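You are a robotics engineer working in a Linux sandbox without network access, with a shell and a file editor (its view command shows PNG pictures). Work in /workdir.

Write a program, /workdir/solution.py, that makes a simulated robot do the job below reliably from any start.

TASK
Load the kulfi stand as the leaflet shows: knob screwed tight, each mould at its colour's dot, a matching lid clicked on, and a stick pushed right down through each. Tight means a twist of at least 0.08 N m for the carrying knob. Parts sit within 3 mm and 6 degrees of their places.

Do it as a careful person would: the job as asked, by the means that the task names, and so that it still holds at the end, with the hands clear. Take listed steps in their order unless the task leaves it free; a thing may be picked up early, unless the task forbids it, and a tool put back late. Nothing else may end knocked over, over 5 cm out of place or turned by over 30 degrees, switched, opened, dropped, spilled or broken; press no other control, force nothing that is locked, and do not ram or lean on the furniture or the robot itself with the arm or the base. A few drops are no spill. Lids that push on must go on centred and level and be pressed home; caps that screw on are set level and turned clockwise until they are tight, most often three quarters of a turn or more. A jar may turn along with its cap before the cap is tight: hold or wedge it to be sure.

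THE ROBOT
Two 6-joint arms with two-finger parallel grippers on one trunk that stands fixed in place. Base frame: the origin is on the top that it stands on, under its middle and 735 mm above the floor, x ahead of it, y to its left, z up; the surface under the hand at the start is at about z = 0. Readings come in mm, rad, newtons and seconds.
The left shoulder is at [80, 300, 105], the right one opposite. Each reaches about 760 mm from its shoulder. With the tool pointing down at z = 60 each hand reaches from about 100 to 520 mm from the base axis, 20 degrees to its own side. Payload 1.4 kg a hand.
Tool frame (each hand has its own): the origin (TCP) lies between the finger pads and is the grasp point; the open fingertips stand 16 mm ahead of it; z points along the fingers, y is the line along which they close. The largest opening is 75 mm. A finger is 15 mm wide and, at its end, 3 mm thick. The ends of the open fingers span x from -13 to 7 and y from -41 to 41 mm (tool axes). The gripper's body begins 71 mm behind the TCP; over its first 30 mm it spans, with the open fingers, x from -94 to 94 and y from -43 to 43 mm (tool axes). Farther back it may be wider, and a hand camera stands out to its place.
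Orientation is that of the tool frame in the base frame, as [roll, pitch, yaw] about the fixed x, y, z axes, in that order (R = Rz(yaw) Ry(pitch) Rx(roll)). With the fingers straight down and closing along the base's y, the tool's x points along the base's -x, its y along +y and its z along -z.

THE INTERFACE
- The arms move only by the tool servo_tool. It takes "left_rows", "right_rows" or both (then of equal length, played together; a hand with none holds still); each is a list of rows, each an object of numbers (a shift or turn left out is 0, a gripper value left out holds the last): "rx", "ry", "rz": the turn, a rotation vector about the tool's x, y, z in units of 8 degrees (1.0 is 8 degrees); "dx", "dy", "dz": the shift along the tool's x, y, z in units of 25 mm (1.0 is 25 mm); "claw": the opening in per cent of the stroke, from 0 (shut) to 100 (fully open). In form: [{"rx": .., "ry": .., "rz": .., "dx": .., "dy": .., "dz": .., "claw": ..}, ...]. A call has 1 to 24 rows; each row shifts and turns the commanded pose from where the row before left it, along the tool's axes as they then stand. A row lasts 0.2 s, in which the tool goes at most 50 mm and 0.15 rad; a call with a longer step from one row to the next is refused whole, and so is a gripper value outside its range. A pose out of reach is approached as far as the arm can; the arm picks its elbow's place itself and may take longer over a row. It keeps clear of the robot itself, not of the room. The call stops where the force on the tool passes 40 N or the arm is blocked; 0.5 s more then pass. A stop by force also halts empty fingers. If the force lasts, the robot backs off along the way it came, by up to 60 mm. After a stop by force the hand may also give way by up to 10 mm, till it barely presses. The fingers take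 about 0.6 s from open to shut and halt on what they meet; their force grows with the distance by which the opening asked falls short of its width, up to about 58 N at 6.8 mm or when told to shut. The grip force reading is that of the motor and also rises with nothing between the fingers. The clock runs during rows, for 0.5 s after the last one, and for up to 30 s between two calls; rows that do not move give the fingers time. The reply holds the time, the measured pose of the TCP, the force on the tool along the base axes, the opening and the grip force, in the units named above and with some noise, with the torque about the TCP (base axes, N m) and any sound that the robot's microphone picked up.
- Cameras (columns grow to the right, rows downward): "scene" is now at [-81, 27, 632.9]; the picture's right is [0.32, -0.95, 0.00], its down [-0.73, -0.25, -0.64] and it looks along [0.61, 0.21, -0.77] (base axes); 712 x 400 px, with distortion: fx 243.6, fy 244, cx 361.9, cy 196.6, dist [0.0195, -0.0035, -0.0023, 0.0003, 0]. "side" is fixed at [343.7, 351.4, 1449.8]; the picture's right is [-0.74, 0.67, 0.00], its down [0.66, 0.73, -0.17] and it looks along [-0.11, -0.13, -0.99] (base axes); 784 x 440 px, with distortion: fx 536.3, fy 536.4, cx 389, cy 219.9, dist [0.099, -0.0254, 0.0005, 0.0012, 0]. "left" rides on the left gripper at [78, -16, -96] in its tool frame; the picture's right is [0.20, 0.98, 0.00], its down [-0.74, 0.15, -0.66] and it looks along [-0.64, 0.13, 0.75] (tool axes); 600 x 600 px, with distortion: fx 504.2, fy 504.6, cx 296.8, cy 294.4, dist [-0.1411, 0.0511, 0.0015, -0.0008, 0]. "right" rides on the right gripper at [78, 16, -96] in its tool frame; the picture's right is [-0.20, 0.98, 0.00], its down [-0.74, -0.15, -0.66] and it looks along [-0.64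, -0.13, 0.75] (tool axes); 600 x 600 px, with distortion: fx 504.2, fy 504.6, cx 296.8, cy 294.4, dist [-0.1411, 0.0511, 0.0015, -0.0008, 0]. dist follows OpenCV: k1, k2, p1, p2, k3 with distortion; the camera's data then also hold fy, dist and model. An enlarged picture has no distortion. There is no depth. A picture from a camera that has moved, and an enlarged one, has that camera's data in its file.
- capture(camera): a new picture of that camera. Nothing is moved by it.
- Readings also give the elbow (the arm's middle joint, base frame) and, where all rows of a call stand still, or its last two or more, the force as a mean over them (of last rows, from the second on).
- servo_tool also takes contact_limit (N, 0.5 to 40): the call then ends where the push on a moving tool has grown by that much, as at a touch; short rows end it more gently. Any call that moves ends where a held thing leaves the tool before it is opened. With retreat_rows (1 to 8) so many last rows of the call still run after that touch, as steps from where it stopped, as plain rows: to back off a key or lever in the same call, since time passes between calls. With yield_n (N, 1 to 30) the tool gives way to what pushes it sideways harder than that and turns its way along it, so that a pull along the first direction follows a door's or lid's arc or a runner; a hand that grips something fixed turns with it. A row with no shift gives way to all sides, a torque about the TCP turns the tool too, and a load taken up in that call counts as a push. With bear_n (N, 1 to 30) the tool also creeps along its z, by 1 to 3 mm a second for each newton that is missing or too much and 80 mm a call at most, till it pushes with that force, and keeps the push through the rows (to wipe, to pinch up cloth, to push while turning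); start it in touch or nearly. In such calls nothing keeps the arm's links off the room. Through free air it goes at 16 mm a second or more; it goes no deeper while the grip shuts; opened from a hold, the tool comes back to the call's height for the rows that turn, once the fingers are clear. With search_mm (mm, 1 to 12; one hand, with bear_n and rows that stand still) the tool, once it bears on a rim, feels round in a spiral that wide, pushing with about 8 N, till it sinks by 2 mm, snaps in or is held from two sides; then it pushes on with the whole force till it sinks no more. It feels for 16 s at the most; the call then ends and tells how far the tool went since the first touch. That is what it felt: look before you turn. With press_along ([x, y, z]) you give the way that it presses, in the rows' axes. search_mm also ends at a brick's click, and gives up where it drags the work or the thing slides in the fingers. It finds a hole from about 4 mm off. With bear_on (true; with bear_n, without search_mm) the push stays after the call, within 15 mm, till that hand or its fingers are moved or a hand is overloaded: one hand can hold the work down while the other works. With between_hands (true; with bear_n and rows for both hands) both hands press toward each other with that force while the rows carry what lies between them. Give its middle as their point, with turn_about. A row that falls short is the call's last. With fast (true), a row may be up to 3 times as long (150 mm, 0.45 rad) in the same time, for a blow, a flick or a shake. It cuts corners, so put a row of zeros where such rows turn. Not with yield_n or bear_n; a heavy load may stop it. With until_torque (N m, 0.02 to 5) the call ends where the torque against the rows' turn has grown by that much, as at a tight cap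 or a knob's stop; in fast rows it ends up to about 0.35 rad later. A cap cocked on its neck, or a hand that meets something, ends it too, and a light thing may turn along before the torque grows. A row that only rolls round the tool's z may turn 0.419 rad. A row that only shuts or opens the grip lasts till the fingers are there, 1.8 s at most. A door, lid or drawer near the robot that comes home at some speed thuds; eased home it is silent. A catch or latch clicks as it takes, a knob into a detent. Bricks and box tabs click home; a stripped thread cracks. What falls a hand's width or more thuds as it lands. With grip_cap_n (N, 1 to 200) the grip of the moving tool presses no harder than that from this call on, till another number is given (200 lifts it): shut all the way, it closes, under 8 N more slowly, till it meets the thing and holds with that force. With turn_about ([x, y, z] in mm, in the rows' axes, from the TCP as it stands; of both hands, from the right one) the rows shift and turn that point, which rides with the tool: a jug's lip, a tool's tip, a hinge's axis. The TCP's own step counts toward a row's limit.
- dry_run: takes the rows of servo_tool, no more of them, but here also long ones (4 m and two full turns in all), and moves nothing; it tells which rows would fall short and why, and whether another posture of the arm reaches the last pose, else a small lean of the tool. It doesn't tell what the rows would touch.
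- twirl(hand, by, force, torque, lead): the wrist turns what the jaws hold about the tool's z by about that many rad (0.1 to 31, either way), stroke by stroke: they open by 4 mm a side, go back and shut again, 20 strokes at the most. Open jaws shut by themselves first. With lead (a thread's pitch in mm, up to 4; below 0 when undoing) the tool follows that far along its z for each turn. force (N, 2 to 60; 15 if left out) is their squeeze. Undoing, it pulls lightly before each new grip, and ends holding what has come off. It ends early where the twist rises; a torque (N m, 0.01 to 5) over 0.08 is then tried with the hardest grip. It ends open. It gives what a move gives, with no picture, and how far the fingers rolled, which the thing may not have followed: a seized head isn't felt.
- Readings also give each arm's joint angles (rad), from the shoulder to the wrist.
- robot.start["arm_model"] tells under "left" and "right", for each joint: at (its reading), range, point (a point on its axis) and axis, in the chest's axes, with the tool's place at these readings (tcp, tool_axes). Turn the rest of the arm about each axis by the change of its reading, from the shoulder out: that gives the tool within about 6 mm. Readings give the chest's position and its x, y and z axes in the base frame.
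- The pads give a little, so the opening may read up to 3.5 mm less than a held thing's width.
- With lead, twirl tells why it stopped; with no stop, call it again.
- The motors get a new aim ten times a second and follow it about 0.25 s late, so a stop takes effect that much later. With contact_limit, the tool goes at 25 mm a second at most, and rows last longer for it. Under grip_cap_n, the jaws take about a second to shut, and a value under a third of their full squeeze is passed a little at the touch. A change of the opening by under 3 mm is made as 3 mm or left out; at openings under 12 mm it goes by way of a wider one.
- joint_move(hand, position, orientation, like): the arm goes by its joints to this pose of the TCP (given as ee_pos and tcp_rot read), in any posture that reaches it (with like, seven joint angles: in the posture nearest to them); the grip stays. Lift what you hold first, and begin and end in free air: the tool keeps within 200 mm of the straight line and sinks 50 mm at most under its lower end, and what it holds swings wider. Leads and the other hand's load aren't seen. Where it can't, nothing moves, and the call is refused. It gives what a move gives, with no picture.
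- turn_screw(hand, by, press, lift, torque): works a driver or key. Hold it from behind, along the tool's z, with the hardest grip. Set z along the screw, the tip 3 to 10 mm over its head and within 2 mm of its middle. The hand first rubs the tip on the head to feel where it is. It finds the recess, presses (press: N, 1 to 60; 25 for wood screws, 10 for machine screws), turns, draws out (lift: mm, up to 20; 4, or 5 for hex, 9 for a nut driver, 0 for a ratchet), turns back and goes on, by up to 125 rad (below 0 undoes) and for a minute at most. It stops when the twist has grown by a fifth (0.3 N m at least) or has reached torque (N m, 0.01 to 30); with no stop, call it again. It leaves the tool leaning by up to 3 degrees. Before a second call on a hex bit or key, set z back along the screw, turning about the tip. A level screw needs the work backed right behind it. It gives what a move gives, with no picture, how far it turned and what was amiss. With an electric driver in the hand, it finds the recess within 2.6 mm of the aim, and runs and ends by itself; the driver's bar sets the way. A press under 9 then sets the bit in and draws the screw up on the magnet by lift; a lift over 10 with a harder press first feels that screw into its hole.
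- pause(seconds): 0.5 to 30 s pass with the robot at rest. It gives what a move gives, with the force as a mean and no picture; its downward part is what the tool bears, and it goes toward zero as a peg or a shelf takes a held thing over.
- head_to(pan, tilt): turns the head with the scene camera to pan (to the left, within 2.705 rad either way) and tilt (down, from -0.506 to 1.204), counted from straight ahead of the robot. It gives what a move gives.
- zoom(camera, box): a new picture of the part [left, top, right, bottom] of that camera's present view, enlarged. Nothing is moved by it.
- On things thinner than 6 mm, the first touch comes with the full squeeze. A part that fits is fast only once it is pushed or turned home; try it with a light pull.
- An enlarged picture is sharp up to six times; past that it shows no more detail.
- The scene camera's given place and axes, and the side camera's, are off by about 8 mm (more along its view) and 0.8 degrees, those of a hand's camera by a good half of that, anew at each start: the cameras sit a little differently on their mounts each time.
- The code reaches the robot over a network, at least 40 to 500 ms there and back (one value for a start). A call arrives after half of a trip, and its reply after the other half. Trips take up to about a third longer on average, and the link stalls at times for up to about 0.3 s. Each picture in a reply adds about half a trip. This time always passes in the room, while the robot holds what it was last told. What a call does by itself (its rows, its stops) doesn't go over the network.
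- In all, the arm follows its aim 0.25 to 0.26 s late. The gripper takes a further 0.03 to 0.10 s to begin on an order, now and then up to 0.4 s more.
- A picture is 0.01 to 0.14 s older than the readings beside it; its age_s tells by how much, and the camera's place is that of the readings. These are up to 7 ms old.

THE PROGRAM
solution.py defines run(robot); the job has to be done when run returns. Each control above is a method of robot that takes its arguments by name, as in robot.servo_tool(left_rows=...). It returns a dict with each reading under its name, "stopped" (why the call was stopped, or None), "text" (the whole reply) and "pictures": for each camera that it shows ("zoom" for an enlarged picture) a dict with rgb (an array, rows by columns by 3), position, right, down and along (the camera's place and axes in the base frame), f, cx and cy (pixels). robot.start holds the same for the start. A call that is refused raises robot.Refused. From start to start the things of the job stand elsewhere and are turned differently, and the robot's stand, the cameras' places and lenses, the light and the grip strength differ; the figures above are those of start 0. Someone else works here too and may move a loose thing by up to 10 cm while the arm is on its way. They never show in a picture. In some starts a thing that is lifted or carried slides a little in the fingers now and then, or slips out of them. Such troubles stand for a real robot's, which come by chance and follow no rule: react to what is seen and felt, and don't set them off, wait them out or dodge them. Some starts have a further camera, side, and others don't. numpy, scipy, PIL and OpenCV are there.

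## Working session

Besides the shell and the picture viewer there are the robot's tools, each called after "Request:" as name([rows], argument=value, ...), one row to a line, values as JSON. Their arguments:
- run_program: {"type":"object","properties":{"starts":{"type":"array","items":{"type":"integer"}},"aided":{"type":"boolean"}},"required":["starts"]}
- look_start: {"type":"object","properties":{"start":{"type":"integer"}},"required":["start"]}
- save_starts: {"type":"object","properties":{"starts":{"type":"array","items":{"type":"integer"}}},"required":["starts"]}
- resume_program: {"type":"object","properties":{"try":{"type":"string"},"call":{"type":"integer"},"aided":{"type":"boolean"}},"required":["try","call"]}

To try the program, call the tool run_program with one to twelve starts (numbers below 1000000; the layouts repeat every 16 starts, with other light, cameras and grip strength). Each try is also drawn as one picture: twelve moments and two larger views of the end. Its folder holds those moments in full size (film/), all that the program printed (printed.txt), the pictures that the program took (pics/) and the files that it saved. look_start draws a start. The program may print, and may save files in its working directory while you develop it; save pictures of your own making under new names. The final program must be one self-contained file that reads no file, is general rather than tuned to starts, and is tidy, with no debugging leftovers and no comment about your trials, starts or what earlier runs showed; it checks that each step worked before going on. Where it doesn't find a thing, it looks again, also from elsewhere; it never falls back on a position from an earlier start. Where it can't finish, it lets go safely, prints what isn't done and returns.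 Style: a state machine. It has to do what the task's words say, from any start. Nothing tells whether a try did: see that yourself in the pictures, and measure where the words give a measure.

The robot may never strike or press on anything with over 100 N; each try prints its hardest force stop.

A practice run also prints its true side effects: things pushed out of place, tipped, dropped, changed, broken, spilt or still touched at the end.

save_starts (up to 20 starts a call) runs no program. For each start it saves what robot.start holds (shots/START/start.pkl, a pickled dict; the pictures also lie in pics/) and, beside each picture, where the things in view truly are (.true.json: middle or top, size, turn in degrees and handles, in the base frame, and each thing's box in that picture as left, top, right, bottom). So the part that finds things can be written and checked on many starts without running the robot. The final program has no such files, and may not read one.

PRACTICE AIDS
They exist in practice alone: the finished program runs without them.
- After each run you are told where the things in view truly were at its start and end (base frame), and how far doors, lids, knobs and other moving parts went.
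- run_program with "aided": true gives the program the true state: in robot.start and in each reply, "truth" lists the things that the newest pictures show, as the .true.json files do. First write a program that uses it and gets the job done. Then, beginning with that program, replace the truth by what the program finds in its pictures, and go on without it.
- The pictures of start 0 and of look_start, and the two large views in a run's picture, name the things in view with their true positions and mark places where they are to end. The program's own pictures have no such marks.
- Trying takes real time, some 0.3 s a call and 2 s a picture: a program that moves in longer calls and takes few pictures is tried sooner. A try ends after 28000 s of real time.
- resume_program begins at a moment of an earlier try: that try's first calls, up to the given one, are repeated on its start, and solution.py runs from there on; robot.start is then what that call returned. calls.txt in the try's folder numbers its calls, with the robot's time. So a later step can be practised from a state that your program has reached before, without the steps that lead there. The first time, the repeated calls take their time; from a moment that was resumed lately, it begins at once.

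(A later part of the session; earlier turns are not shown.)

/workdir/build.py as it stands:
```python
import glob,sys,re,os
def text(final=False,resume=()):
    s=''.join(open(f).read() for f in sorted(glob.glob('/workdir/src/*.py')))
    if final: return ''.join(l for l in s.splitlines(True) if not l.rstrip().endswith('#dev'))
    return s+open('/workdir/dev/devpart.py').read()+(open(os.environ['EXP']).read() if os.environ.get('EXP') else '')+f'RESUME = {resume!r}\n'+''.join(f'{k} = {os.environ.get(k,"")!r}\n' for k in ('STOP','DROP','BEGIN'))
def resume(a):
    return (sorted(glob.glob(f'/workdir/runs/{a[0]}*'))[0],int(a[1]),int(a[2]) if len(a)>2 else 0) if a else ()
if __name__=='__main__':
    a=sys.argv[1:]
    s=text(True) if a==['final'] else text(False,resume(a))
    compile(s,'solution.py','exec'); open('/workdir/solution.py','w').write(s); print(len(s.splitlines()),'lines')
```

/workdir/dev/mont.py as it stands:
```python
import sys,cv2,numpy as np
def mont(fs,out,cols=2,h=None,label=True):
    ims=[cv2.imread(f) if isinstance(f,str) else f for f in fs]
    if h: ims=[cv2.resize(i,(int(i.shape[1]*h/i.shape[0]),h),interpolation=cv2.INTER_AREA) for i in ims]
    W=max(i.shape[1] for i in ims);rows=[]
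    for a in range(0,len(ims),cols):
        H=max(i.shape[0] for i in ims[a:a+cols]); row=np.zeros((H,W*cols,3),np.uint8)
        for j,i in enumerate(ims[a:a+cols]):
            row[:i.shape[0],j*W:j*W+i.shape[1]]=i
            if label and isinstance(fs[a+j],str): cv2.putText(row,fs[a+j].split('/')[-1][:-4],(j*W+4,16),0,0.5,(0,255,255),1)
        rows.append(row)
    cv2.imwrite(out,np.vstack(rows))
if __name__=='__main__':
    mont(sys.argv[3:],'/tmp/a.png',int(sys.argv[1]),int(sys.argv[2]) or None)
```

```bash
cd /workdir; cat dev/w0.py; cat > dev/y1.py <<'EOF'
import glob,re,sys,numpy as np
for f in sorted(glob.glob('/workdir/runs/03[01]_start*/log.txt')):
    cur=None; out=[]
    for l in open(f):
        if 'plan_grip' in l:
            cur=[] if 'stick' in l else None
            if cur is not None: out.append(cur)
        if cur is not None and ' hold [' in l:
            v=[float(x) for x in re.findall(r'-?\d+\.\d*(?:e-?\d+)?',l.split('hold')[1].split('rss')[0])]
            cur.append(v[:3])
    print(f.split('/')[-2])
    for c in out:
        if c: print('   ',' '.join('%.1f/%.1f'%(v[0],v[1]) for v in c))
EOF
python3 dev/y1.py
```

```text
# at(run, call): Job restored from a snapshot, with the current src; recview(job, run, call): a recorded view
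import sys,os; sys.path[:0]=['/workdir','/workdir/dev']
import build; exec(compile(build.text(),'sol','exec'))
from mont import mont
os.makedirs('/tmp/w',exist_ok=True); os.chdir('/tmp/w')
def LOG(*a): pass
def folder(run): return sorted(glob.glob(f'/workdir/runs/{run}*'))[0]
def at(run,call):
    D=LOAD(folder(run),call)
    class R: Refused=RuntimeError
    rb=R(); rb.start=D['start']; job=Job(rb); RESTORE(job,D); return job
_old={}
def recview(job,run,call):
    name,kw,r=_old.setdefault(run,None) and _old[run][call] or _old.__setitem__(run,RECORDS(folder(run))) or _old[run][call]
    p=dict(r['pictures']['zoom']); p['rgb']=cv2.imread(p['file'])[...,::-1].copy(); job.robot.zoom=lambda **k:dict(pictures=dict(zoom=p))
    cam={'scene':job.eyes.head,'left':job.left,'right':job.right}[kw['camera']]
    if kw['camera']!='scene': cam.opening=r.get(cam.hand+'_opening') or next(_old[run][n][2][cam.hand+'_opening'] for n in range(call,0,-1) if cam.hand+'_opening' in _old[run][n][2])
    return cam.look(np.array([200.,0,0]),100)
def overlay(view,items,hidden=None,text=None):
    im=view.rgb[...,::-1].copy()
    for shape,pose in items:
        for u in view.project(visible_outline(view,shape,pose,hidden)[0]): cv2.circle(im,(int(u[0]*16),int(u[1]*16)),16,(0,0,255) if shape.name not in('mould','lid') else (255,0,0),-1,cv2.LINE_AA,4)
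    if text: cv2.putText(im,text,(4,20),0,0.7,(0,255,255),2)
    return im
030_start65
    -1.8/0.3 -1.7/-0.2 -1.6/-0.0 -1.5/0.0 -3.2/-0.3 -3.0/-0.3 -6.8/-0.9
    -4.6/-0.7 -4.7/-0.2 -5.2/-0.7 -5.9/-0.8 -6.2/-0.8
    -4.4/-0.4 -4.4/-0.8 -4.7/-0.8 -7.4/-1.3
    -2.9/0.2 -4.5/0.1 -5.2/-0.7 -5.6/-0.8 -6.0/-0.8 -6.4/-0.9
    -3.3/-0.3 -3.2/-0.5 -3.3/-0.3 -5.1/-0.7 -4.9/-0.7 -4.8/-0.7 -4.9/-0.7
    -2.4/0.1 -2.1/-0.3 -2.7/-0.3 -2.8/-0.3 -3.2/-0.4 -3.5/-0.4
030_start67
    -2.8/0.0 -3.0/-0.1 -6.2/-0.8 -5.9/-0.7 -5.4/-0.7
    -2.8/-0.3 -3.8/-0.0 -4.6/-0.2 -4.1/-0.3 -4.5/-0.4 -5.4/-0.4 -6.4/-0.6 -7.2/-0.7
    -3.5/0.1 -3.6/0.3 -3.5/-0.2 -3.6/-0.2 -3.8/-0.2 -5.5/-0.6 -5.7/-0.6
    -2.5/-0.4 -2.3/-0.0 -2.1/-0.5 -1.7/-0.4 -1.4/-0.4
    -1.5/0.3 -1.3/-0.1 -1.6/-0.1 -1.9/-0.2 -2.0/-0.2 -2.0/-0.2
    -1.3/-0.5 -1.4/0.1 -2.7/-0.7 -2.7/-0.6
030_start69
    -5.3/-0.0 -5.0/-0.3 -4.7/-0.6 -5.8/-0.7
    -0.9/-0.0 -0.4/-0.4 0.0/-0.5 0.6/-0.4
    -2.2/0.4 -4.8/-0.7 -4.6/-0.6 -4.5/-0.5 -4.5/-0.5 -4.4/-0.5 -5.3/-0.5 -4.8/-0.6
    -2.0/0.1 -2.9/0.1 -5.7/-0.7 -5.5/-0.7 -5.1/-0.7
    -2.5/-0.0 -3.6/-0.8 -3.7/-0.2 -3.3/-0.2 -3.2/-0.2 -3.2/-0.2 -3.1/-0.2 -3.1/-0.2 -3.1/-0.2 -3.1/-0.2
    -2.4/0.6 -2.2/0.3 -1.9/-0.3 -1.7/-0.3 -1.6/-0.2 -1.3/-0.2 -1.1/-0.2
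030_start70
    -2.9/-0.6 -3.0/0.1 -3.4/-0.1 -3.7/-0.1 -3.8/-0.1 -3.6/-0.1
    -3.0/-0.9 -3.5/-0.5 -3.9/-0.2 -3.8/-0.2 -4.0/-0.2 -3.9/-0.2
    -1.7/-0.5 -2.0/-0.2 -2.1/-0.1 -2.4/-0.1 -2.4/-0.1 -2.2/-0.1
    -3.2/-0.7 -3.2/-0.5 -3.4/-0.2 -3.3/-0.2 -3.2/-0.2 -3.0/-0.1
    -2.9/-0.4 -2.9/-0.5 -2.8/-0.1 -2.6/-0.1 -2.4/-0.1 -2.2/-0.1 -2.2/-0.1 -2.2/-0.1 -2.4/-0.1 -2.5/-0.1
    -2.9/-0.5 -2.9/0.2 -2.4/0.1 -2.1/0.2 -2.2/0.2
030_start72
    -1.8/-0.6 -3.2/-0.9 -3.0/-0.6 -2.7/-0.5 -4.8/-1.1 -4.9/-1.0 -4.8/-1.0 -4.3/-1.0
    -4.7/-1.3 -5.0/-0.7 -4.8/-0.9 -4.5/-0.8 -4.2/-0.7 -4.1/-0.7 -4.0/-0.7
    -1.5/-0.7 -2.1/-0.2 -1.7/-0.1 -1.4/0.0 -1.3/0.0 -4.5/-0.6
    -3.1/-0.4 -3.2/-0.3 -2.8/-0.2 -2.4/-0.1 -2.1/-0.1 -1.6/-0.0 -1.3/0.1 -1.3/0.1
    -4.2/-1.1 -4.4/-0.9 -4.3/-0.8 -3.5/-0.6 -2.8/-0.5 -2.6/-0.4 -5.5/-1.2 -5.4/-1.1 -4.7/-1.0 -3.9/-0.7 -2.9/-0.5 -2.6/-0.4
    -3.1/-0.4 -3.2/0.2 -2.9/0.1 -2.7/0.2 -2.5/0.2 -2.5/0.2
030_start73
    -2.6/-0.7 -5.1/-1.0 -5.0/-0.6 -4.6/-0.6 -4.4/-0.5 -4.3/-0.6
    -4.9/-1.4 -4.8/-0.9 -4.5/-0.7 -4.0/-0.6 -3.2/-0.4 -2.8/-0.4 -2.6/-0.4 -2.9/-0.3 -2.4/-0.2
    -3.3/-1.0 -4.9/-1.2 -4.8/-0.8 -4.8/-0.7 -4.4/-0.6 -4.0/-0.5 -3.5/-0.5
    -1.4/-0.3 -1.7/-0.0 -3.7/-0.7 -3.3/-0.6 -2.7/-0.6 -2.5/-0.4 -5.5/-1.0
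    -1.7/-0.2 -1.5/-1.2 -1.6/0.1 -1.5/0.1 -1.3/0.2 -1.3/0.2 -2.8/-0.1
    -2.2/-0.8 -2.2/-0.4 -1.8/-0.4 -1.5/-0.3 -1.2/-0.2 -0.8/-0.1
030_start74
    -1.9/0.2 -2.8/0.0 -2.7/-0.4 -2.7/-0.4 -2.8/-0.5
    -3.3/-0.2 -3.5/-0.1 -6.0/-0.9 -6.2/-1.0 -6.4/-1.0
    -2.4/-0.4 -2.8/-0.1 -4.8/-1.0 -4.9/-1.1 -4.7/-1.0 -4.5/-1.0
    -2.3/-0.4 -2.5/-0.6 -2.9/-0.3 -3.1/-0.4 -2.7/-0.3 -2.9/-0.3 -3.1/-0.4
    -1.8/-0.6 -1.9/-0.5 -5.1/-1.2 -5.0/-1.1
    -2.9/-0.2 -3.0/0.1 -2.9/-0.2 -3.1/-0.2 -3.2/-0.2 -3.4/-0.2 -3.3/-0.3 -3.4/-0.3
030_start78
    -2.5/-0.7 -4.2/-0.8 -4.2/-0.7 -3.5/-0.7 -3.6/-0.7
    -2.4/-0.0 -2.9/0.1 -5.7/-0.8 -5.8/-0.9 -5.6/-0.8 -7.6/-1.2 -6.6/-1.2 -6.4/-1.2
    -2.8/-0.5 -3.3/0.4 -3.3/-0.3 -6.0/-0.9 -5.9/-0.9 -5.9/-0.9 -6.0/-0.9
    -2.6/-0.3 -2.6/0.3 -2.8/-0.1 -2.5/-0.1 -2.7/-0.1 -2.5/-0.1 -2.2/-0.0 -2.1/0.0 -2.0/0.1
    -2.8/-0.8 -4.1/-1.1 -4.1/-0.9 -4.0/-0.9 -3.9/-0.8
    -2.1/-0.9 -1.7/-0.1 -1.6/-0.4 -2.2/-0.4 -2.1/-0.4 -1.5/-0.3 0.4/0.1
030_start79
    -3.7/-0.3 -3.6/-0.5 -3.5/-0.6 -4.0/-0.7 -4.0/-0.7 -3.3/-0.5 -3.1/-0.5 -2.9/-0.4
    -2.5/-0.0 -2.3/-0.1 -2.4/-0.2 -6.2/-1.1 -5.5/-0.9 -4.9/-0.9 -4.6/-0.8
    -4.8/-0.6 -5.0/-1.2 -5.6/-0.8 -5.8/-0.8
    -3.1/0.0 -4.5/-1.5 -4.9/-0.8 -5.4/-0.8 -6.1/-0.8 -6.6/-0.9 -6.7/-0.9 -6.4/-0.9 -6.3/-0.9
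    -2.9/-0.2 -2.8/-0.7 -5.7/-0.8 -5.8/-0.7 -6.0/-0.7 -6.1/-0.8
    -2.4/-0.0 -2.1/-0.5 -2.5/-0.3 -2.5/-0.3 -2.6/-0.3 -2.5/-0.3
031_start80
    -2.2/-0.6 -2.1/0.3 -2.2/-0.3 -1.9/-0.2 -2.1/-0.2
    -2.5/0.1 -2.6/0.1 -2.9/-0.1 -4.6/-0.4 -6.0/-0.7 -6.3/-0.8 -5.9/-0.9 -5.7/-0.9 -5.9/-1.0 -6.2/-1.1 -6.3/-1.1 -6.4/-1.2
    -3.0/-0.5 -3.0/-0.3 -5.9/-1.0 -6.4/-1.1 -6.6/-1.1
    -2.7/0.1 -2.9/0.4 -3.3/-0.1 -3.8/-0.2 -4.1/-0.3 -4.2/-0.3 -4.5/-0.4
    -0.7/-0.7 -0.6/-0.8 0.1/-0.6 -0.3/-0.6 -0.2/-0.6 -0.3/-0.6 -0.1/-0.6
    -2.4/-0.2 -1.2/0.2 -1.4/-0.2 -1.6/-0.2 -1.6/-0.3 -2.0/-0.3
031_start81
    -2.1/-0.2 -1.7/-0.7 -1.1/-0.1 -0.1/0.3 -0.2/0.4 -2.1/-0.1
    -2.8/-0.4 -2.8/-1.0 -4.6/-0.6 -7.9/-1.3 -10.7/-1.9 -11.0/-1.8 -11.3/-1.8 -11.6/-1.9 -11.9/-1.9 -14.7/-2.5 -15.0/-2.4 -15.4/-2.4 -15.7/-2.4 -16.0/-2.7 -16.4/-2.6 -16.9/-2.6 -17.3/-2.6 -17.6/-2.9 -17.5/-3.3 -18.2/-3.2 -18.3/-3.2 -18.1/-3.2 -16.5/-2.5 -16.6/-2.5
    -2.7/-0.6 -2.8/-1.3 -3.9/-0.9 -4.2/-1.0 -3.9/-1.1 -6.0/-1.4 -6.0/-1.5 -6.4/-1.5 -9.0/-2.0 -9.2/-2.1 -9.7/-2.0 -9.8/-2.2 -10.1/-2.3 -9.6/-2.1 -9.8/-2.1
    -3.0/0.0 -2.7/-0.7 -3.0/-0.1 -3.2/-0.2 -3.7/-0.3 -3.7/-0.4 -3.9/-0.4 -4.2/-0.5
    -2.1/-0.4 0.3/-0.5 -1.5/-0.6 -1.8/-0.6 -1.7/-0.6 -1.6/-0.6 -1.4/-0.5 -3.1/-0.8
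    -2.2/-0.7 -2.2/-1.1 -2.7/-0.6 -2.9/-0.6 -3.4/-0.7 -3.0/-0.6 -3.1/-0.6
031_start82
    -1.9/-0.3 -3.3/-0.9 -2.9/-0.9 -5.2/-1.3 -5.4/-1.2 -5.2/-1.1 -5.1/-1.2 -4.7/-1.0 -4.3/-1.0
    -2.3/-0.6 -2.2/-0.6 -2.2/-0.5 -2.1/-0.5 -1.6/-0.4 -0.9/-0.6 -0.5/-0.4 -0.4/-0.4 -0.7/-0.4
    -1.0/-0.8 -0.1/-0.1 -3.6/-1.0 -6.7/-1.7
    -1.7/-0.5 -3.5/-1.4 -4.4/-1.2 -4.1/-1.1 -3.9/-1.1 -3.7/-1.0 -3.6/-1.0
    -2.7/-0.1 -2.7/-0.3 -2.8/-0.1 -2.6/-0.0 -2.6/-0.1 -3.7/-0.4 -3.3/-0.2 -3.0/-0.2
    -2.0/-0.8 -1.6/-1.1 -1.7/-0.4 -1.4/-0.3 -0.9/-0.1 -0.9/-0.2
031_start84
    -4.4/0.0 -4.2/-0.4 -3.8/-0.4 -3.6/-0.4 -6.8/-0.9 -6.1/-0.8 -5.5/-0.7 -5.2/-0.7 -4.7/-0.6
    -3.1/0.1 -3.0/0.4 -4.0/-0.3 -4.9/-0.6 -5.2/-0.5 -4.9/-0.5 -5.9/-0.9
    -2.5/0.5 -2.7/-0.4 -5.5/-0.7 -8.0/-1.2 -8.3/-1.1
    -2.0/0.0 -3.7/-0.7 -3.3/-0.6 -3.8/-0.6 -4.5/-0.7 -4.1/-0.7 -3.6/-0.6
    -3.6/-0.7 -3.4/-0.7 -3.0/-0.5 -2.7/-0.5 -2.3/-0.4 -2.1/-0.4 -1.8/-0.3 -1.4/-0.3 -1.2/-0.2
    -3.1/-0.4 -1.3/0.2 -0.9/-0.1 -0.1/-0.0 -0.3/-0.1
031_start87
    -5.1/-0.2 -5.0/-0.5 -4.9/-0.5 -8.0/-1.0 -11.3/-1.8 -10.8/-1.7 -10.8/-1.6 -10.3/-1.4 -10.3/-1.4 -10.0/-1.5 -12.3/-2.1 -12.3/-2.3 -12.9/-2.1 -12.2/-1.7
    -3.5/0.2 -4.9/-1.2 -6.6/-0.6 -6.5/-0.6 -6.1/-0.6 -6.0/-0.4 -6.0/-0.5
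    -4.5/-0.5 -4.2/-0.8 -4.1/-0.6 -4.0/-0.6 -3.6/-0.5 -3.6/-0.5
    -2.3/-0.2 -4.1/-0.4 -4.3/-0.3 -4.0/-0.2 -3.8/-0.2 -3.7/-0.2 -5.4/-0.5
    -2.5/0.4 -2.7/-0.4 -2.5/0.1 -2.5/0.1 -2.7/0.0 -2.6/0.1
    -2.4/-0.2 -2.3/-0.1 -2.9/0.1 -3.4/0.0 -3.4/0.0
031_start88
    -2.4/-0.3 -2.0/-0.7 -1.7/-0.3 -1.3/-0.2 -1.1/-0.1 -0.2/0.0 -0.1/-0.0 -0.5/-0.0 -0.4/0.0
    -2.4/-0.1 -2.4/-0.5 -3.2/-0.3 -3.6/-0.4 -4.1/-0.4 -4.5/-0.5 -4.8/-0.5 -4.7/-0.6
    -2.5/-0.4 -4.4/0.5 -4.4/-0.5 -4.1/-0.5 -3.8/-0.4 -3.5/-0.3
    -2.1/-0.2 -1.7/-0.2 -2.1/0.1 -3.4/-0.0 -3.7/-0.1 -3.3/-0.1 -3.5/-0.2 -4.0/-0.3 -4.0/-0.3 -4.0/-0.3
    -3.2/-0.3 -5.4/-1.4 -6.8/-0.9 -6.6/-0.8 -6.4/-0.8 -6.0/-0.8 -5.9/-0.8 -7.6/-0.8
    -2.9/-0.3 -5.6/-0.7 -5.7/-0.6 -5.9/-0.6 -5.6/-0.6 -5.4/-0.5 -5.3/-0.4
031_start91
    -2.4/-0.1 -2.2/0.2 -2.0/-0.1 -2.1/-0.2 -5.0/-0.6
    -0.9/-0.3 -0.9/-0.9 -0.8/-0.5 -0.6/-0.5 -1.2/-0.5 -3.0/-0.8 -2.5/-0.8 -2.5/-0.7
    -2.1/0.2 -2.9/-0.5 -3.5/-0.1 -5.5/-0.6 -5.5/-0.5 -7.5/-0.9 -7.3/-0.9
    -3.8/0.1 -4.2/-0.4 -3.4/-0.2 -6.5/-0.7 -6.4/-0.7 -6.6/-0.7 -6.2/-0.6 -5.6/-0.7 -6.0/-0.6 -5.6/-0.5
    -1.7/-0.1 -1.8/-0.3 -1.6/0.1 -1.5/0.1 -1.3/0.1
    -1.9/-0.2 -3.4/-0.9 -3.4/-0.5 -3.1/-0.4 -3.0/-0.4 -2.8/-0.3
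031_start92
    -1.8/0.4 -1.5/-0.1 -2.0/-0.1 -5.6/-0.8 -5.6/-0.7 -5.6/-0.8 -5.3/-0.6 -5.1/-0.7 -5.5/-0.8
    -3.0/-0.0 -3.8/-0.2 -5.8/-0.7 -6.3/-0.8 -6.8/-0.8 -7.1/-0.8 -7.2/-0.9
    -2.7/0.4 -2.9/-0.0 -5.9/-0.5 -7.2/-0.6 -7.4/-0.6 -7.7/-0.6
    -2.5/0.2 -2.4/0.3 -3.8/-0.1 -5.7/-0.4 -5.6/-0.5 -5.8/-0.4
    -2.9/0.1 -2.6/0.2 -3.6/-0.2 -4.2/-0.3 -4.8/-0.3 -7.7/-1.0
    -2.5/-0.1 -3.3/0.1 -3.5/-0.3 -3.8/-0.3 -2.9/-0.3 -3.1/-0.3 -3.4/-0.4 -3.3/-0.4
031_start93
    -1.7/-0.3 -2.4/-0.9 -5.8/-1.9 -6.2/-2.1 -5.8/-1.5 -5.6/-1.5 -5.6/-1.7 -5.6/-1.7
    -3.3/-0.6 -3.2/-0.7 -2.9/-0.6 -2.6/-0.5 -3.6/-0.9 -3.7/-0.9 -3.8/-0.9 -6.0/-1.6 -5.8/-1.8 -5.6/-1.5
    -2.2/0.7 -2.9/0.0 -3.2/-0.2 -3.4/-0.3 -3.7/-0.4 -3.6/-0.3 -3.8/-0.4
    -1.3/0.6 -3.3/-0.2 -3.1/-1.1 -3.7/-1.1 -3.7/-1.1 -3.7/-1.0
    -2.1/-0.2 -3.7/-1.1 -4.0/-1.3 -4.5/-1.2 -4.3/-1.2 -4.0/-1.1
    -1.4/-0.4 -1.0/-0.8 -1.4/-0.7 -1.8/-0.7 -2.1/-0.8 -0.1/-0.3 -0.2/-0.4 -0.2/-0.4 -0.3/-0.4 -0.2/-0.4
```

```bash
cd /workdir; cat src/e_arm.py; cat dev/dev*.py 2>/dev/null | head -150; ls dev
```

```text
# ---------------------------------------------------------------- cameras and arms

def enlarge(robot, camera, start, direction, half_angle):
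    """An enlarged picture about a direction that is given in the camera's axes."""
    picture = start["pictures"][camera]
    size = np.array(picture["rgb"].shape[1::-1], float)
    half = np.clip(half_angle * picture["f"] / size[1], 1 / 12, 0.5) * size
    middle = direction[:2] / max(direction[2], 1e-3) * picture["f"] + [picture["cx"], picture["cy"]]
    middle = np.clip(middle, half, size - half)
    box = [float(value) for value in (*(middle - half), *(middle + half))]
    return robot.zoom(camera=camera, box=box)["pictures"]["zoom"]


class Head:
    """The scene camera. errors holds the turn and the shift by which it is off its stated pose."""

    SPREAD = np.r_[np.full(3, 0.8 * DEG), np.full(3, 8.0)]

    def __init__(self, robot):
        self.robot, self.errors, self.balance = robot, np.zeros(6), np.ones(3)
        self.stated = camera_pose(robot.start["pictures"]["scene"])

    @staticmethod
    def camera(stated, errors):
        return stated[0] + errors[3:], stated[1] @ turn(errors[:3])

    def correct(self, errors):
        self.errors = errors

    def look(self, point, size):
        eye, frame = self.camera(self.stated, self.errors)
        direction = (point - eye) @ frame
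        picture = enlarge(self.robot, "scene", self.robot.start, direction, size / 2 / direction[2])
        self.stated = camera_pose(picture)
        view = View(picture, *self.camera(self.stated, self.errors), self.balance)
        view.source = self, self.stated
        return view


def hand_spheres(opening):
    """Centres and radii of spheres that cover the gripper and its camera, in the tool frame."""
    spheres = []
    for z in (14.5, 10, 4, -3, -11, -20, -29, -39, -50, -62):
        back, front, thick = (np.interp(z, FINGER_Z, edge) for edge in (FINGER_BACK, FINGER_FRONT, FINGER_THICK))
        r = min(thick / 2, 9)
        for x in np.linspace(back + r, front - r, 2 + int((front - back) / (6 + 2 * r))):
            for y in {r, thick - r}:
                spheres += [(x, side * (opening / 2 + y), z, r) for side in (-1, 1)]
    spheres += [(x, y, -82, 13) for x in np.linspace(-84, 0, 6) for y in np.linspace(-35, 35, 5)]
    spheres += [(-90, y, -72, 7) for y in np.linspace(-36, 36, 7)]
    spheres += [(-46, 0, z, 34) for z in (-115, -140)] + [(-82, 0, -103, 16)]
    spheres += [(x, 0, -123 + 0.16 * x, 14) for x in (0, 20, 40, 60)]
    spheres = np.array(spheres)
    return spheres[:, :3], spheres[:, 3]


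class Arm:
    """An arm with its hand camera.

    errors holds the six joints' offsets from their readings, the turn and the shift of the
    camera on its mount, and the shift of the arm's foot. Postures and poses here are the
    true ones, with these applied.
    """

    SPREAD = np.r_[np.array([0.7, 0.7, 1, 2.5, 2, 2, 0.4, 0.4, 0.4]) * DEG, 3, 3, 5, 11, 1.5, 1.5]
    STROKE = 75.0
    FOOT = np.array([6.0, 72, 38])      # half sizes of the core of the arm's foot

    def __init__(self, robot, hand, room):
        self.robot, self.hand, self.room = robot, hand, room
        model, chest = robot.start["arm_model"][hand], np.array(robot.start["chest position"])
        self.stated, self.chain = Chain(model, chest), Chain(model, chest)
        eye, frame = camera_pose(robot.start["pictures"][hand])
        tool = Pose(model["tcp"] + chest, Rotation.from_matrix(np.array(model["tool_axes"]).T).as_matrix())
        self.mount = Pose(tool.local(eye), tool.frame.T @ frame)
        self.errors, self.balance = np.zeros(15), np.ones(3)
        self.other = self.load = self.grip = self.hold = None
        self.barred = []        # postures at which the arm did not get on
        self.random = np.random.default_rng(0)
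        self.read(robot.start)

    # What it is and sees

    def read(self, reply):
        self.reply, self.opening = reply, reply[f"{self.hand}_opening"]
        self.reading = self.chain.angles(reply[f"{self.hand}_joint angles"])
        frame = Rotation.from_euler("xyz", reply[f"{self.hand}_tcp_rot"]).as_matrix()
        finer = self.stated.inverse(np.array(reply[f"{self.hand}_ee_pos"]), frame)
        if np.abs(finer - self.reading).max() < 0.02:
            self.reading = finer
        if self.load:
            self.load.pose = carried(self.hold, *self.pose)

    @property
    def posture(self):
        return self.reading + self.errors[:6]

    @property
    def pose(self):
        return self.chain.forward(self.posture)

    def lens(self, errors):
        return Pose(self.mount.origin + errors[9:12], self.mount.frame @ turn(errors[6:9]))

    def camera(self, reading, errors):
        pose = carried(self.lens(errors), *self.stated.forward(reading + errors[:6]))
        return pose.origin + errors[12:], pose.frame

    def correct(self, errors):
        self.errors, self.chain.base = errors, self.stated.base + errors[12:]

    def look(self, point, size):
        """A picture from the hand that spans size mm about the point."""
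        eye, frame = self.camera(self.reading, self.errors)
        direction = (point - eye) @ frame
        picture = enlarge(self.robot, self.hand, self.robot.start, direction, size / 2 / max(direction[2], 1))
        eye, frame = camera_pose(picture)
        axes = frame @ self.mount.frame.T
        self.reading = self.stated.inverse(eye - axes @ self.mount.origin, axes)
        tool, lens, opening = Pose(*self.pose), self.lens(self.errors).origin, self.opening
        view = View(picture, *self.camera(self.reading, self.errors), self.balance,
                    hides=lambda points: behind_fingers(tool.local(points), lens, opening))
        view.source = self, self.reading
        return view

    # Where it can go

    def postures(self, tcp, frame):
        """The postures for these poses, and how far each is from a joint's limit.

        Where the wrist cannot bend quite far enough, the tool leans outward a little, and
        the slack is negative by that lean. It is -inf for poses out of reach.
        """
        q, ease = self.chain.inverse(tcp, frame), 0.0
        outward = np.cross(heading(np.nan_to_num(q[..., 0])), UP)
        for _ in range(2):
            ease = np.clip(ease + np.nan_to_num(q[..., 3] - self.errors[3] - self.chain.high[3] + 0.015), 0, 6 * DEG)
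            q = self.chain.inverse(tcp, turn(outward * ease[..., None]) @ frame)
        slack = self.chain.slack(q - self.errors[:6])
        return np.nan_to_num(q), np.where(slack < -0.005, -np.inf, np.where(ease > 0, -ease, slack))

    def bones(self, q):
        """Centres of spheres of 42 mm that cover the wrist and the forearm."""
        joints = self.chain.joints(q)
        forearm = [joints[..., 1:2, :] * share + joints[..., 2:3, :] * (1 - share) for share in (0.25, 0.5)]
        return np.concatenate([joints[..., 2:, :]] + forearm, -2)

    def clearance(self, q, opening, ignore=(), with_load=True, floor=BOARD):
        """The least gap between this arm with its load and anything else, for each posture.

        floor is the height of the surface under the fingertips.
        """
        centres, radii = hand_spheres(opening)
        centres, radii = np.vstack([centres, self.mount.origin + [7, 0, -9]]), np.r_[radii, 22]
        if self.load:
            ignore = (*ignore, self.load)
            if with_load:
                hull = self.hold.world(self.load.shape.hull)
                centres, radii = np.vstack([centres, hull]), np.r_[radii, np.ones(len(hull))]
        tcp, frame = self.chain.forward(q)
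        hand = tcp[:, None] + centres @ frame.transpose(0, 2, 1)
        bones = self.bones(q)
        points, sizes = np.concatenate([hand, bones], 1), np.r_[radii, np.full(bones.shape[1], 42)]
        free = np.minimum(self.room.distance(points, ignore, 66.0), self.room.fence(points))
        floors = np.r_[np.where(centres[:, 2] > -35, floor, BOARD), np.full(bones.shape[1], BOARD)]
        height = points[..., 2] - floors - sizes
        free = np.minimum(free, np.minimum(height + 3, 4 * height) + sizes)
        for centre in (*self.other.bones(self.other.posture), self.other.pose[0] + 50 * UP):
            free = np.minimum(free, np.linalg.norm(points - centre, axis=-1) - 110)
        shoulder, elbow = self.chain.joints(q)[:, :2, None].transpose(1, 0, 2, 3)
        upper = elbow - shoulder
        share = (((hand - shoulder) * upper).sum(-1) / (upper * upper).sum(-1)).clip(0, 1)[..., None]
        own = np.linalg.norm([hand - shoulder - share * upper, (np.abs(hand - self.chain.base) - self.FOOT).clip(0)], axis=-1)
        free[:, :len(radii)] = np.minimum(free[:, :len(radii)], own.min(0) - 38)
        return (free - sizes).min(1)

    def leeway(self, q):
        """How far each posture is from those at which the arm did not get on."""
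        return np.min([np.full(len(q), np.inf)] + [self.effort(q, barred) for barred in self.barred], 0)

    def sight(self, tcp, frame, point, ignore=()):
        """How freely the camera sees the point from each pose, in mm."""
        eyes = tcp + frame @ self.mount.origin
        rays = point + (eyes - point)[:, None] * np.linspace(0.15, 1, 24)[:, None]
        return np.minimum(self.room.distance(rays, (*ignore, self.load)), self.room.fence(rays)).min(1)

    @staticmethod
    def effort(a, b):
        """Roughly how far the hand moves between two postures, in mm."""
        return np.linalg.norm((a - b) * [330, 330, 330, 200, 200, 110], axis=-1)

    def route(self, goal, opening, margin=10.0):
        """Postures that lead to the goal on straight lines in joint space, clear of everything."""
        start = self.posture
        ends = np.array([start, goal])
        room_at_ends = self.clearance(ends, opening)

        def passable(a, b):
            line = np.linspace(a, b, 3 + int(self.effort(a, b) / 9))
            from_ends = self.effort(line[:, None], ends)
            needed = np.minimum(room_at_ends - 0.7 + from_ends / 15, margin).min(1)
            if (self.leeway(line) < np.minimum(from_ends.min(1) - 60, 60)).any():
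                return False
            return all((self.clearance(line[part], opening) > needed[part]).all()
                       for part in (slice(1, None, 4), slice(None)))

        if passable(start, goal):
            return [goal]
        tcp, frame = self.chain.forward(ends)
        share = self.random.choice([0, 0, 0.25, 0.5, 0.75, 1, 1], (500, 1))
        between, axes = self.chain.forward(start + share * (goal - start))
        scale = self.random.uniform(0, 1, (500, 1))
        places = between + self.random.normal(0, 70, (500, 3)) * scale ** 2 * [1, 1, 0]
        places[:, 2] += self.random.uniform(10, 150, 500)
        outward = np.cross(unit((places - self.chain.base) * [1, 1, 0]), UP)
        vias, slack = self.postures(places, turn(outward * scale * 25 * DEG) @ axes)
        vias = vias[slack > 0.03]
        vias = vias[self.clearance(vias, opening) > margin]
        vias = vias[np.argsort(self.effort(start, vias) + self.effort(vias, goal))][:140]
        near_start, near_goal = [], []
        for via in vias:
            leaves, arrives = passable(start, via), passable(via, goal)
            if leaves and arrives:
                return [via, goal]
            pairs = [(via, b) for b in near_goal] * leaves + [(a, via) for a in near_start] * arrives
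            for a, b in sorted(pairs, key=lambda pair: -min(self.chain.forward(np.array(pair))[0][:, 2]))[:3]:
                if passable(a, b):
                    return [a, b, goal]
            near_start += [via] * leaves
            near_goal += [via] * arrives
        if margin > 5:
            return self.route(goal, opening, 4.0)
        raise Trouble(f"the {self.hand} arm finds no free way")

    # How it moves

    def rows(self, postures, step, arc=0.12):
        """Rows of at most step mm and arc rad that lead through the postures, gently at both ends."""
        corners = np.vstack([self.posture, postures]) - self.errors[:6]
        line = np.vstack([np.linspace(a, b, 30) for a, b in zip(corners, corners[1:])])
        tcp, frame = self.chain.forward(line)
        lengths = np.maximum(np.linalg.norm(np.diff(tcp, axis=0), axis=1) / step,
                             angle_between(frame[1:], frame[:-1]) / arc)
        along = np.r_[0, np.cumsum(lengths + 1e-9)]
        count = int(np.ceil(along[-1]))
        marks = np.r_[0, np.arange(count) + 0.5, count] if count > 1 else np.array([0, 1])
        line = np.column_stack([np.interp(marks * along[-1] / count, along, joint) for joint in line.T])
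        tcp, frame = self.chain.forward(line)
        shifts = np.einsum("ni,nij->nj", np.diff(tcp, axis=0), frame[:-1]) / 25
        turns = Rotation.from_matrix(frame[:-1].transpose(0, 2, 1) @ frame[1:]).as_rotvec() / (8 * DEG)
        return [dict(zip(("dx", "dy", "dz", "rx", "ry", "rz"), map(float, row)))
                for row in np.hstack([shifts, turns])]

    def allows(self, tcp, frame):
        """Ask the robot whether it would go to a pose near by and a little beyond, or would stop short of itself."""
        goal = self.postures(tcp + 3 * unit(self.chain.base - tcp), frame)[0]
        if "would meet the robot" in self.robot.dry_run(**{f"{self.hand}_rows": self.rows([goal], 40, 0.5)})["text"]:
            self.barred.append(goal)
            return False
        return True

    def servo(self, rows, **options):
        """Play the rows; returns why they were stopped, or None."""
        for first in range(0, len(rows), 24):
            self.read(self.robot.servo_tool(**{f"{self.hand}_rows": rows[first:first + 24]}, **options))
            stopped = self.reply["stopped"]
            self.check_load(wait="left the tool" in (stopped or ""))
            if "would meet the robot" in self.reply["text"]:
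                raise self.blocked("comes too near the robot itself")
            if stopped:
                return stopped
        return None

    def blocked(self, how):
        """Keep off this posture from now on; returns the trouble to raise."""
        self.barred.append(self.posture)
        return Trouble(f"the {self.hand} arm {how}")

    def check_load(self, wait):
        """Notice that the fingers have shut on nothing."""
        if self.load and wait:
            self.read(self.robot.pause(seconds=1.5))
        if self.load and self.opening < 0.3 * self.grip.width:
            part, self.load = self.load, None
            part.lose()
            raise Trouble(f"the {part} slipped out of the fingers")

    def travel(self, goal, opening=None):
        """Go to a posture round all obstacles; an empty hand takes the opening on its way."""
        for via in self.route(goal, max(self.opening, opening or 0)):
            rows = self.rows([via], 22 if self.load else 32)
            if opening:
                rows[0]["claw"] = 100 * opening / self.STROKE
            if self.servo(rows):
                raise self.blocked("was stopped on its way")
< truncated lines 296-320 >
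...and correct what the soft joints leave of the way."""
        tip = self.hold.origin if self.load else np.array([0, 0, 12.0])
        goal, slack = self.postures(tcp, frame)
        if slack > -np.inf:
            eased = self.chain.forward(goal)[1]
            tcp, frame = tcp + (frame - eased) @ tip, eased
        misses = []
        for _ in range(7):
            here, axes = self.pose
            off = tcp + frame @ tip - here - axes @ tip
            misses.append(np.linalg.norm(off))
            if len(misses) > 2 and misses[-1] > max(4, 0.7 * misses[-3]):
                self.ease_off(unit(off))
                raise self.blocked("has something in its way")
            LOG('settle', off, angle_between(frame, axes) / DEG)  #dev
            if np.hypot(off[0], off[1]) < within and abs(off[2]) < 2 * within and angle_between(frame, axes) < 1.2 * DEG:
                return
            self.nudge(tcp, frame)

    def nudge(self, tcp, frame):
        """One step toward a pose near by; a short step is taken only in part, since it tends to overshoot."""
        here, axes = self.pose
        share = 1.0 if np.linalg.norm(tcp - here) > 3 else 0.8
        rotation = Rotation.from_matrix(frame @ axes.T).as_rotvec()
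        if self.slide(here + share * (tcp - here), turn(share * rotation) @ axes, 8.0):
            raise Trouble(f"the {self.hand} arm was stopped")

    def push(self, direction, force, **options):
        """Press in a direction with this force and ease off again; returns whether something snapped."""
        way = [float(value) for value in direction @ self.pose[1]]
        self.servo([{"dz": 0.0}] * 8, bear_n=force, press_along=way, **options)
        heard = self.reply["text"].partition("heard:")[2]
        self.ease_off(direction)
        return "snap" in heard or "click" in heard

    def ease_off(self, direction):
        """End the push of the soft joints: a stop at a touch brings their aim back to where the tool is."""
        step = dict(zip(("dx", "dy", "dz"), map(float, direction @ self.pose[1] * 1.5 / 25)))
        self.servo([step] * 4, contact_limit=0.5)

    def jaws(self, opening, **options):
        self.servo([{"claw": 100 * min(opening / self.STROKE, 1)}], **options)




# ================================================================ dev only
import os, pickle, time, traceback, glob, resource
np.set_printoptions(precision=2, suppress=True, linewidth=200, legacy='1.25')
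DEV = dict(n=0, log=None, shots=0, t0=time.time(), truth=None, time=0)
def LOG(*a):
    if DEV['log'] is None: DEV['log'] = open('log.txt', 'w')
    print('%d|%.0f' % (DEV['n'], DEV['time']), *[round(float(x), 2) if isinstance(x, (float, np.floating)) else x for x in a], file=DEV['log'], flush=True)
def SHOW(view, items, text, hidden=None, guess=None):
    sh, po = items[0]
    if po is None: LOG('see', text, None); return
    LOG('see', text, 'sup', po.support, po.origin, 'lean', lean(po.axis) / DEG, *(('d', po.world(sh.middle) - guess.world(sh.middle)) if guess else ()))
    if not DEV.get('draw'): return
    im = view.rgb[..., ::-1].copy()
    P, T = visible_outline(view, sh, po, hidden)
    for u in view.project(P): cv2.circle(im, (int(u[0] * 16), int(u[1] * 16)), 16, (255, 0, 0) if sh.name in ('mould', 'lid') else (0, 0, 255), -1, cv2.LINE_AA, 4)
    cv2.putText(im, '%d %s %.2f' % (DEV['n'], text, po.support), (4, 20), 0, 0.7, (0, 255, 255), 2)
    DEV['shots'] += 1; os.makedirs('fits', exist_ok=True); cv2.imwrite('fits/%04d_%03d.jpg' % (DEV['n'], DEV['shots'] % 1000), im)
def TRUTH(job):
    pickle.dump([(s[0].hand if hasattr(s[0],"hand") else "head", s[1], "stand" if s[2] is STAND else (str(s[2]), s[2].shape.height, s[2].pose.origin.copy()), s[3], s[4]) for s in job.eyes.calibration.sightings], open("sight.pkl", "wb"))
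    T = list(DEV.get('alltruth', {}).values())
    for p in job.room.parts:
        c = p.pose.world(p.shape.middle); t = min(T, key=lambda t: np.linalg.norm(c - t['centre']), default=None)
        LOG('part', str(p), c, 'lean', lean(p.pose.axis) / DEG, 'err', c - t['centre'] if t and np.linalg.norm(c - t['centre']) < 30 else None)
def SNAP(job, state):
    room = job.room; P = lambda p: p and (p.origin, p.frame); I = lambda p: room.parts.index(p) if p else None
    start = {k: v for k, v in job.robot.start.items() if k not in ('truth', 'text')}
    start['pictures'] = {k: dict(p, rgb=p['rgb'].shape) for k, p in start['pictures'].items()}
    D = dict(state=state, stand=P(room.stand), parts=[dict(vars(p), shape=p.shape.name, pose=P(p.pose)) for p in room.parts],
             holders=[(b.low, b.high) for b in room.holders], leaflet=room.leaflet, basket=room.basket, bare=np.packbits(room.bare),
             arms=[(a.errors, a.reading, a.opening, I(a.load), P(a.hold), a.random) for a in job.arms], balance=[c.balance for c in job.eyes.calibration.cameras], grips=[(a.grip and vars(a.grip), a.barred) for a in job.arms], head=(job.eyes.head.errors, job.eyes.head.stated),
             start=start, part=I(job.part), job={k: v for k, v in vars(job).items() if k in ('ring', 'calibrated', 'checks', 'troubles', 'hints')})
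    os.makedirs('snaps', exist_ok=True)
    if not os.path.exists('snaps/%d.pkl' % DEV['n']): pickle.dump(D, open('snaps/%d.pkl' % DEV['n'], 'wb'))
def RESTORE(job, D):
    if not D: return job.survey
    room = job.room; P = lambda p: p and Pose(*p); S = {s.name: s for s in COUNTS}
    room.stand = P(D['stand']); room.parts = [Part(**dict(p, shape=S[p['shape']], pose=P(p['pose']))) for p in D['parts']]; I = lambda i: None if i is None else room.parts[i]
    room.holders = [Box(*b) for b in D['holders']]; room.leaflet, room.basket = D['leaflet'], D['basket']
    room.bare = np.unpackbits(D['bare'])[:room.bare.size].reshape(room.bare.shape) > 0
    for a, (e, q, o, l, h, r) in zip(job.arms, D['arms']):
        a.correct(e); a.reading, a.opening, a.load, a.hold, a.random = q, o, I(l), P(h), r
    for a, (g, b) in zip(job.arms, D.get('grips', [(None, [])] * 2)): a.grip, a.barred = Grip(**g) if g else a.load and GRIPS[a.load.shape][0], list(b)
    for c, b in zip(job.eyes.calibration.cameras, D.get('balance', ())): c.balance = b
    job.eyes.head.errors, job.eyes.head.stated = D['head']; vars(job).update(D['job']); job.part = I(D['part'])
    return getattr(job, BEGIN or D['state'])
def VIEW(v):
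    cam, state = v.source
    return dict(rgb=cv2.imencode('.png', v.rgb)[1], f=v.focal, c=v.centre, eye=v.eye, frame=v.frame, hand=getattr(cam, 'hand', None), state=state, opening=getattr(cam, 'opening', 0))
def DRILL(job):
    room, eyes, hands = job.room, job.eyes, job.hands; rng = np.random.default_rng(int(abs(room.stand.origin[0]) * 100))
    S, L, M = room.all(STICK), room.all(LID), room.all(MOULD); os.makedirs('drill', exist_ok=True); SNAP(job, 'choose'); LOG('DRILL snap')
    for n, part in enumerate(S[:3] + room.all(KNOB) + L + S[3:] + M[:5]):
        arm = job.right if part.shape in (STICK, KNOB) else job.left
        try:
            job.park(arm.other); hands.take(arm, part)
            before = {tuple(t['centre']) for t in arm.reply.get('truth', ())}; claw = 100 * (arm.grip.width + 5) / 75
            if rng.random() < 0.3: arm.load = None; arm.servo([{'claw': claw}]); how = 'lift'
            else:
                goal = room.stand.origin * [1, 1, 0] + heading(rng.uniform(0, 6.3)) * 66 * (part.shape is STICK) + UP * (225 if part.shape is STICK else 165) if arm is job.right else np.array([190., 20, 110 if part.shape is MOULD else 40]) if rng.random() < 0.4 else np.array([215., -70, 165])
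                vias = arm.route(arm.postures(goal, tool_frame(np.arctan2(*(goal - arm.chain.base)[1::-1]), (0 if part.shape is KNOB else 26) * DEG))[0], arm.opening)
                rows = arm.rows(vias, 22); k = int(rng.uniform(0.15, 0.95) * len(rows)); arm.load = None; rows[k]['claw'] = claw; arm.servo(rows[:k + 4]); how = 'way'
            where = arm.pose[0]; part.lose(); r = job.robot.pause(seconds=2)
            hands.get_clear(arm); job.park(arm); over = eyes.overview(); r = job.robot.pause(seconds=0.5)
            new = [t for t in r.get('truth', ()) if tuple(t['centre']) not in before and part.shape.name in t['name'].split()[-1]]
            LOG('DROP', n, str(part), how, where, [(t['centre'], t['tilt']) for t in new])
            seen = [h for h in eyes.glimpses(over) if all(gap(h, o) > 30 for o in DEV.setdefault('old', []))] if part.shape is LID else []
            place = np.array(new[0]['centre']) + rng.normal(0, 12, 3) if new else min(seen, key=lambda h: gap(h, where), default=where)
            place = place * [1, 1, 0] + 25 * UP; DEV.setdefault('old', []).append(place)
            a = job.right if place[1] < 60 else job.left; job.park(a.other); ahead = np.arctan2(*(place - a.chain.base)[1::-1])
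            near = [VIEW(a.look(place, 300)) for side in (-45, 0, 45) if eyes.vantage(a, place, ahead + side * DEG)]
            pickle.dump(dict(part=room.parts.index(part), where=where, place=place, truth=new, over=[VIEW(v) for v in over], near=near), open('drill/%02d.pkl' % n, 'wb'))
        except Exception as e:
            LOG('TROUBLE', traceback.format_exc()[-400:]); arm.load = None; hands.get_clear(arm)
def LOAD(source, first):
    D = pickle.load(open(f'{source}/snaps/{first}.pkl', 'rb'))
    for p in D['start']['pictures'].values(): p['rgb'] = np.zeros(p['rgb'], np.uint8)
    return D
def RECORDS(source):
    f = open(source + '/rec.pkl', 'rb'); old = {}
    while True:
        try: r = pickle.load(f)
        except Exception: break
        old[r[3] if len(r) > 3 else len(old)] = r[:3]
    pics = sorted(glob.glob(source + '/pics/*_zoom.png'), key=lambda f: int(os.path.basename(f).split('_')[0]))
    for n in sorted(old)[::-1]:
        for k, p in old[n][2].get('pictures', {}).items():
            if not os.path.isabs(p['file']): p['file'] = pics.pop() if k == 'zoom' else source + '/' + p['file']
    return old
class Recorder:
    """Logs calls; begins at a snapshot of an earlier try and replays its calls up to `upto`."""
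    def __init__(self, robot, source=None, first=0, upto=0):
        self.robot, self.upto, self.old = robot, upto, RECORDS(source) if upto > first else {}
        self.out = open('rec.pkl', 'wb'); self.Refused = getattr(robot, 'Refused', RuntimeError)
        DEV['snap'] = LOAD(source, first) if first else None
        self.start = DEV['snap']['start'] if first else self.keep('start', {}, self.recall(0) if source else robot.start)
        DEV['n'] = first
    def recall(self, n):
        r = self.old[n][2]
        return dict(r, pictures={k: dict(p, rgb=cv2.imread(p['file'])[..., ::-1].copy()) for k, p in r.get('pictures', {}).items()})
    def keep(self, name, kw, r):
        lean_r = dict(r, pictures={k: dict({a: b for a, b in p.items() if a != 'rgb'}, file=p.get('file') or 'pics/%03d_%s.png' % (DEV['n'], k)) for k, p in (r.get('pictures') or {}).items()})
        pickle.dump((name, kw, lean_r, DEV['n']), self.out); self.out.flush(); return r
    def __getattr__(self, name):
        def call(**kw):
            DEV['n'] += 1
            if DEV['n'] <= self.upto:
                if DEV['n'] not in self.old or self.old[DEV['n']][0] != name: raise SystemExit('replay ends at %d (%s)' % (DEV['n'], name))
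                r = self.recall(DEV['n'])
            else: r = getattr(self.robot, name)(**kw)
            DEV['time'] = r.get('time', DEV['time'])
            if name != 'zoom':
                h = 'left' if 'left_rows' in kw or kw.get('hand') == 'left' else 'right'
                extra = [l for l in r['text'].split('\n') if l and not l.startswith(('left_', 'right_', 'time:', 'chest', 'head pan', 'truth', 'left joints allow', 'right joints allow'))]
                LOG('  ', name[:5], h[0], len(kw.get(h + '_rows', ())), {k: v for k, v in kw.items() if 'rows' not in k} or '', r.get(h + '_ee_pos'), 'F', r.get(h + '_ft_force'), 'T', r.get(h + '_wrist_torque'), 'o', r.get(h + '_opening'), r.get(h + '_grasp_force'), (r.get('stopped') or '')[:70], ' '.join(extra)[:300])
            for t in r.get('truth') or ():
                key = (t['name'], tuple(t['centre']), t.get('tilt'), t.get('turned', t.get('turn', t.get('yaw'))) if 'knob' in t['name'] else '')
                if key not in DEV.setdefault('known', set()) and DEV['n'] > 12: LOG('     truth', *key)
                DEV['known'].add(key); DEV.setdefault('alltruth', {})[key[:2]] = t
            return self.keep(name, kw, r)
        return call
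_run = run
def run(robot):
    try: _run(Recorder(robot, *RESUME))
    except Exception: LOG(traceback.format_exc()); print(traceback.format_exc()[-500:])
    LOG('END real', time.time() - DEV['t0'], 'cpu', time.process_time())


# ================================================================ dev only
import os, pickle, time, traceback, glob
np.set_printoptions(precision=2, suppress=True, linewidth=200, legacy='1.25')
DEV = dict(n=0, log=None, shots=0, t0=time.time(), truth=None, time=0)
def LOG(*a):
    if DEV['log'] is None: DEV['log'] = open('log.txt', 'w')
    print('%d|%.0f' % (DEV['n'], DEV['time']), *[round(float(x), 2) if isinstance(x, (float, np.floating)) else x for x in a], file=DEV['log'], flush=True)
def SHOW(view, items, text, hidden=None, guess=None):
    sh, po = items[0]
    if po is None: LOG('see', text, None); return
    LOG('see', text, 'sup', po.support, po.origin, 'lean', lean(po.axis) / DEG, *(('d', po.world(sh.middle) - guess.world(sh.middle)) if guess else ()))
    if not DEV.get('draw'): return
    im = view.rgb[..., ::-1].copy()
    P, T = visible_outline(view, sh, po, hidden)
    for u in view.project(P): cv2.circle(im, (int(u[0] * 16), int(u[1] * 16)), 16, (255, 0, 0) if sh.name in ('mould', 'lid') else (0, 0, 255), -1, cv2.LINE_AA, 4)
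    cv2.putText(im, '%d %s %.2f' % (DEV['n'], text, po.support), (4, 20), 0, 0.7, (0, 255, 255), 2)
    DEV['shots'] += 1; os.makedirs('fits', exist_ok=True); cv2.imwrite('fits/%04d_%03d.jpg' % (DEV['n'], DEV['shots'] % 1000), im)
def TRUTH(job):
    pickle.dump([(s[0].hand if hasattr(s[0],"hand") else "head", s[1], "stand" if s[2] is STAND else (str(s[2]), s[2].shape.height, s[2].pose.origin.copy()), s[3], s[4]) for s in job.eyes.calibration.sightings], open("sight.pkl", "wb"))
    T = list(DEV.get('alltruth', {}).values())
at.py
base0.py
c1.py
devpart.py
devpart_old.py
ed.py
exp1.py
exp2.py
g1.pkl
g1.py
g2.pkl
g2.py
g3.py
g4.py
g5.pkl
g5.py
g6.py
g7.py
g8.py
kin0.py
lg.sh
lib.py
mont.py
sum.sh
t1.py
t2.py
t3.pkl
t3.py
t4.py
t5.pkl
t5.py
t6.py
t7.py
t8.py
t9.py
u1.py
u1b.py
u2.py
u3.py
u4.py
u5.py
u6.py
v1.py
v2.py
v3.py
v4.py
v5.py
v6.py
v7.py
views.py
vis0.py
w0.py
w1.py
w2.py
w3.py
w4.py
x0.py
x1.py
x2.py
x3.py
x4.py
y1.py
y2.py
y3.py
y4.py
z1.py
z2.py
z3.py
z4.py
z5.py
z6.py
```

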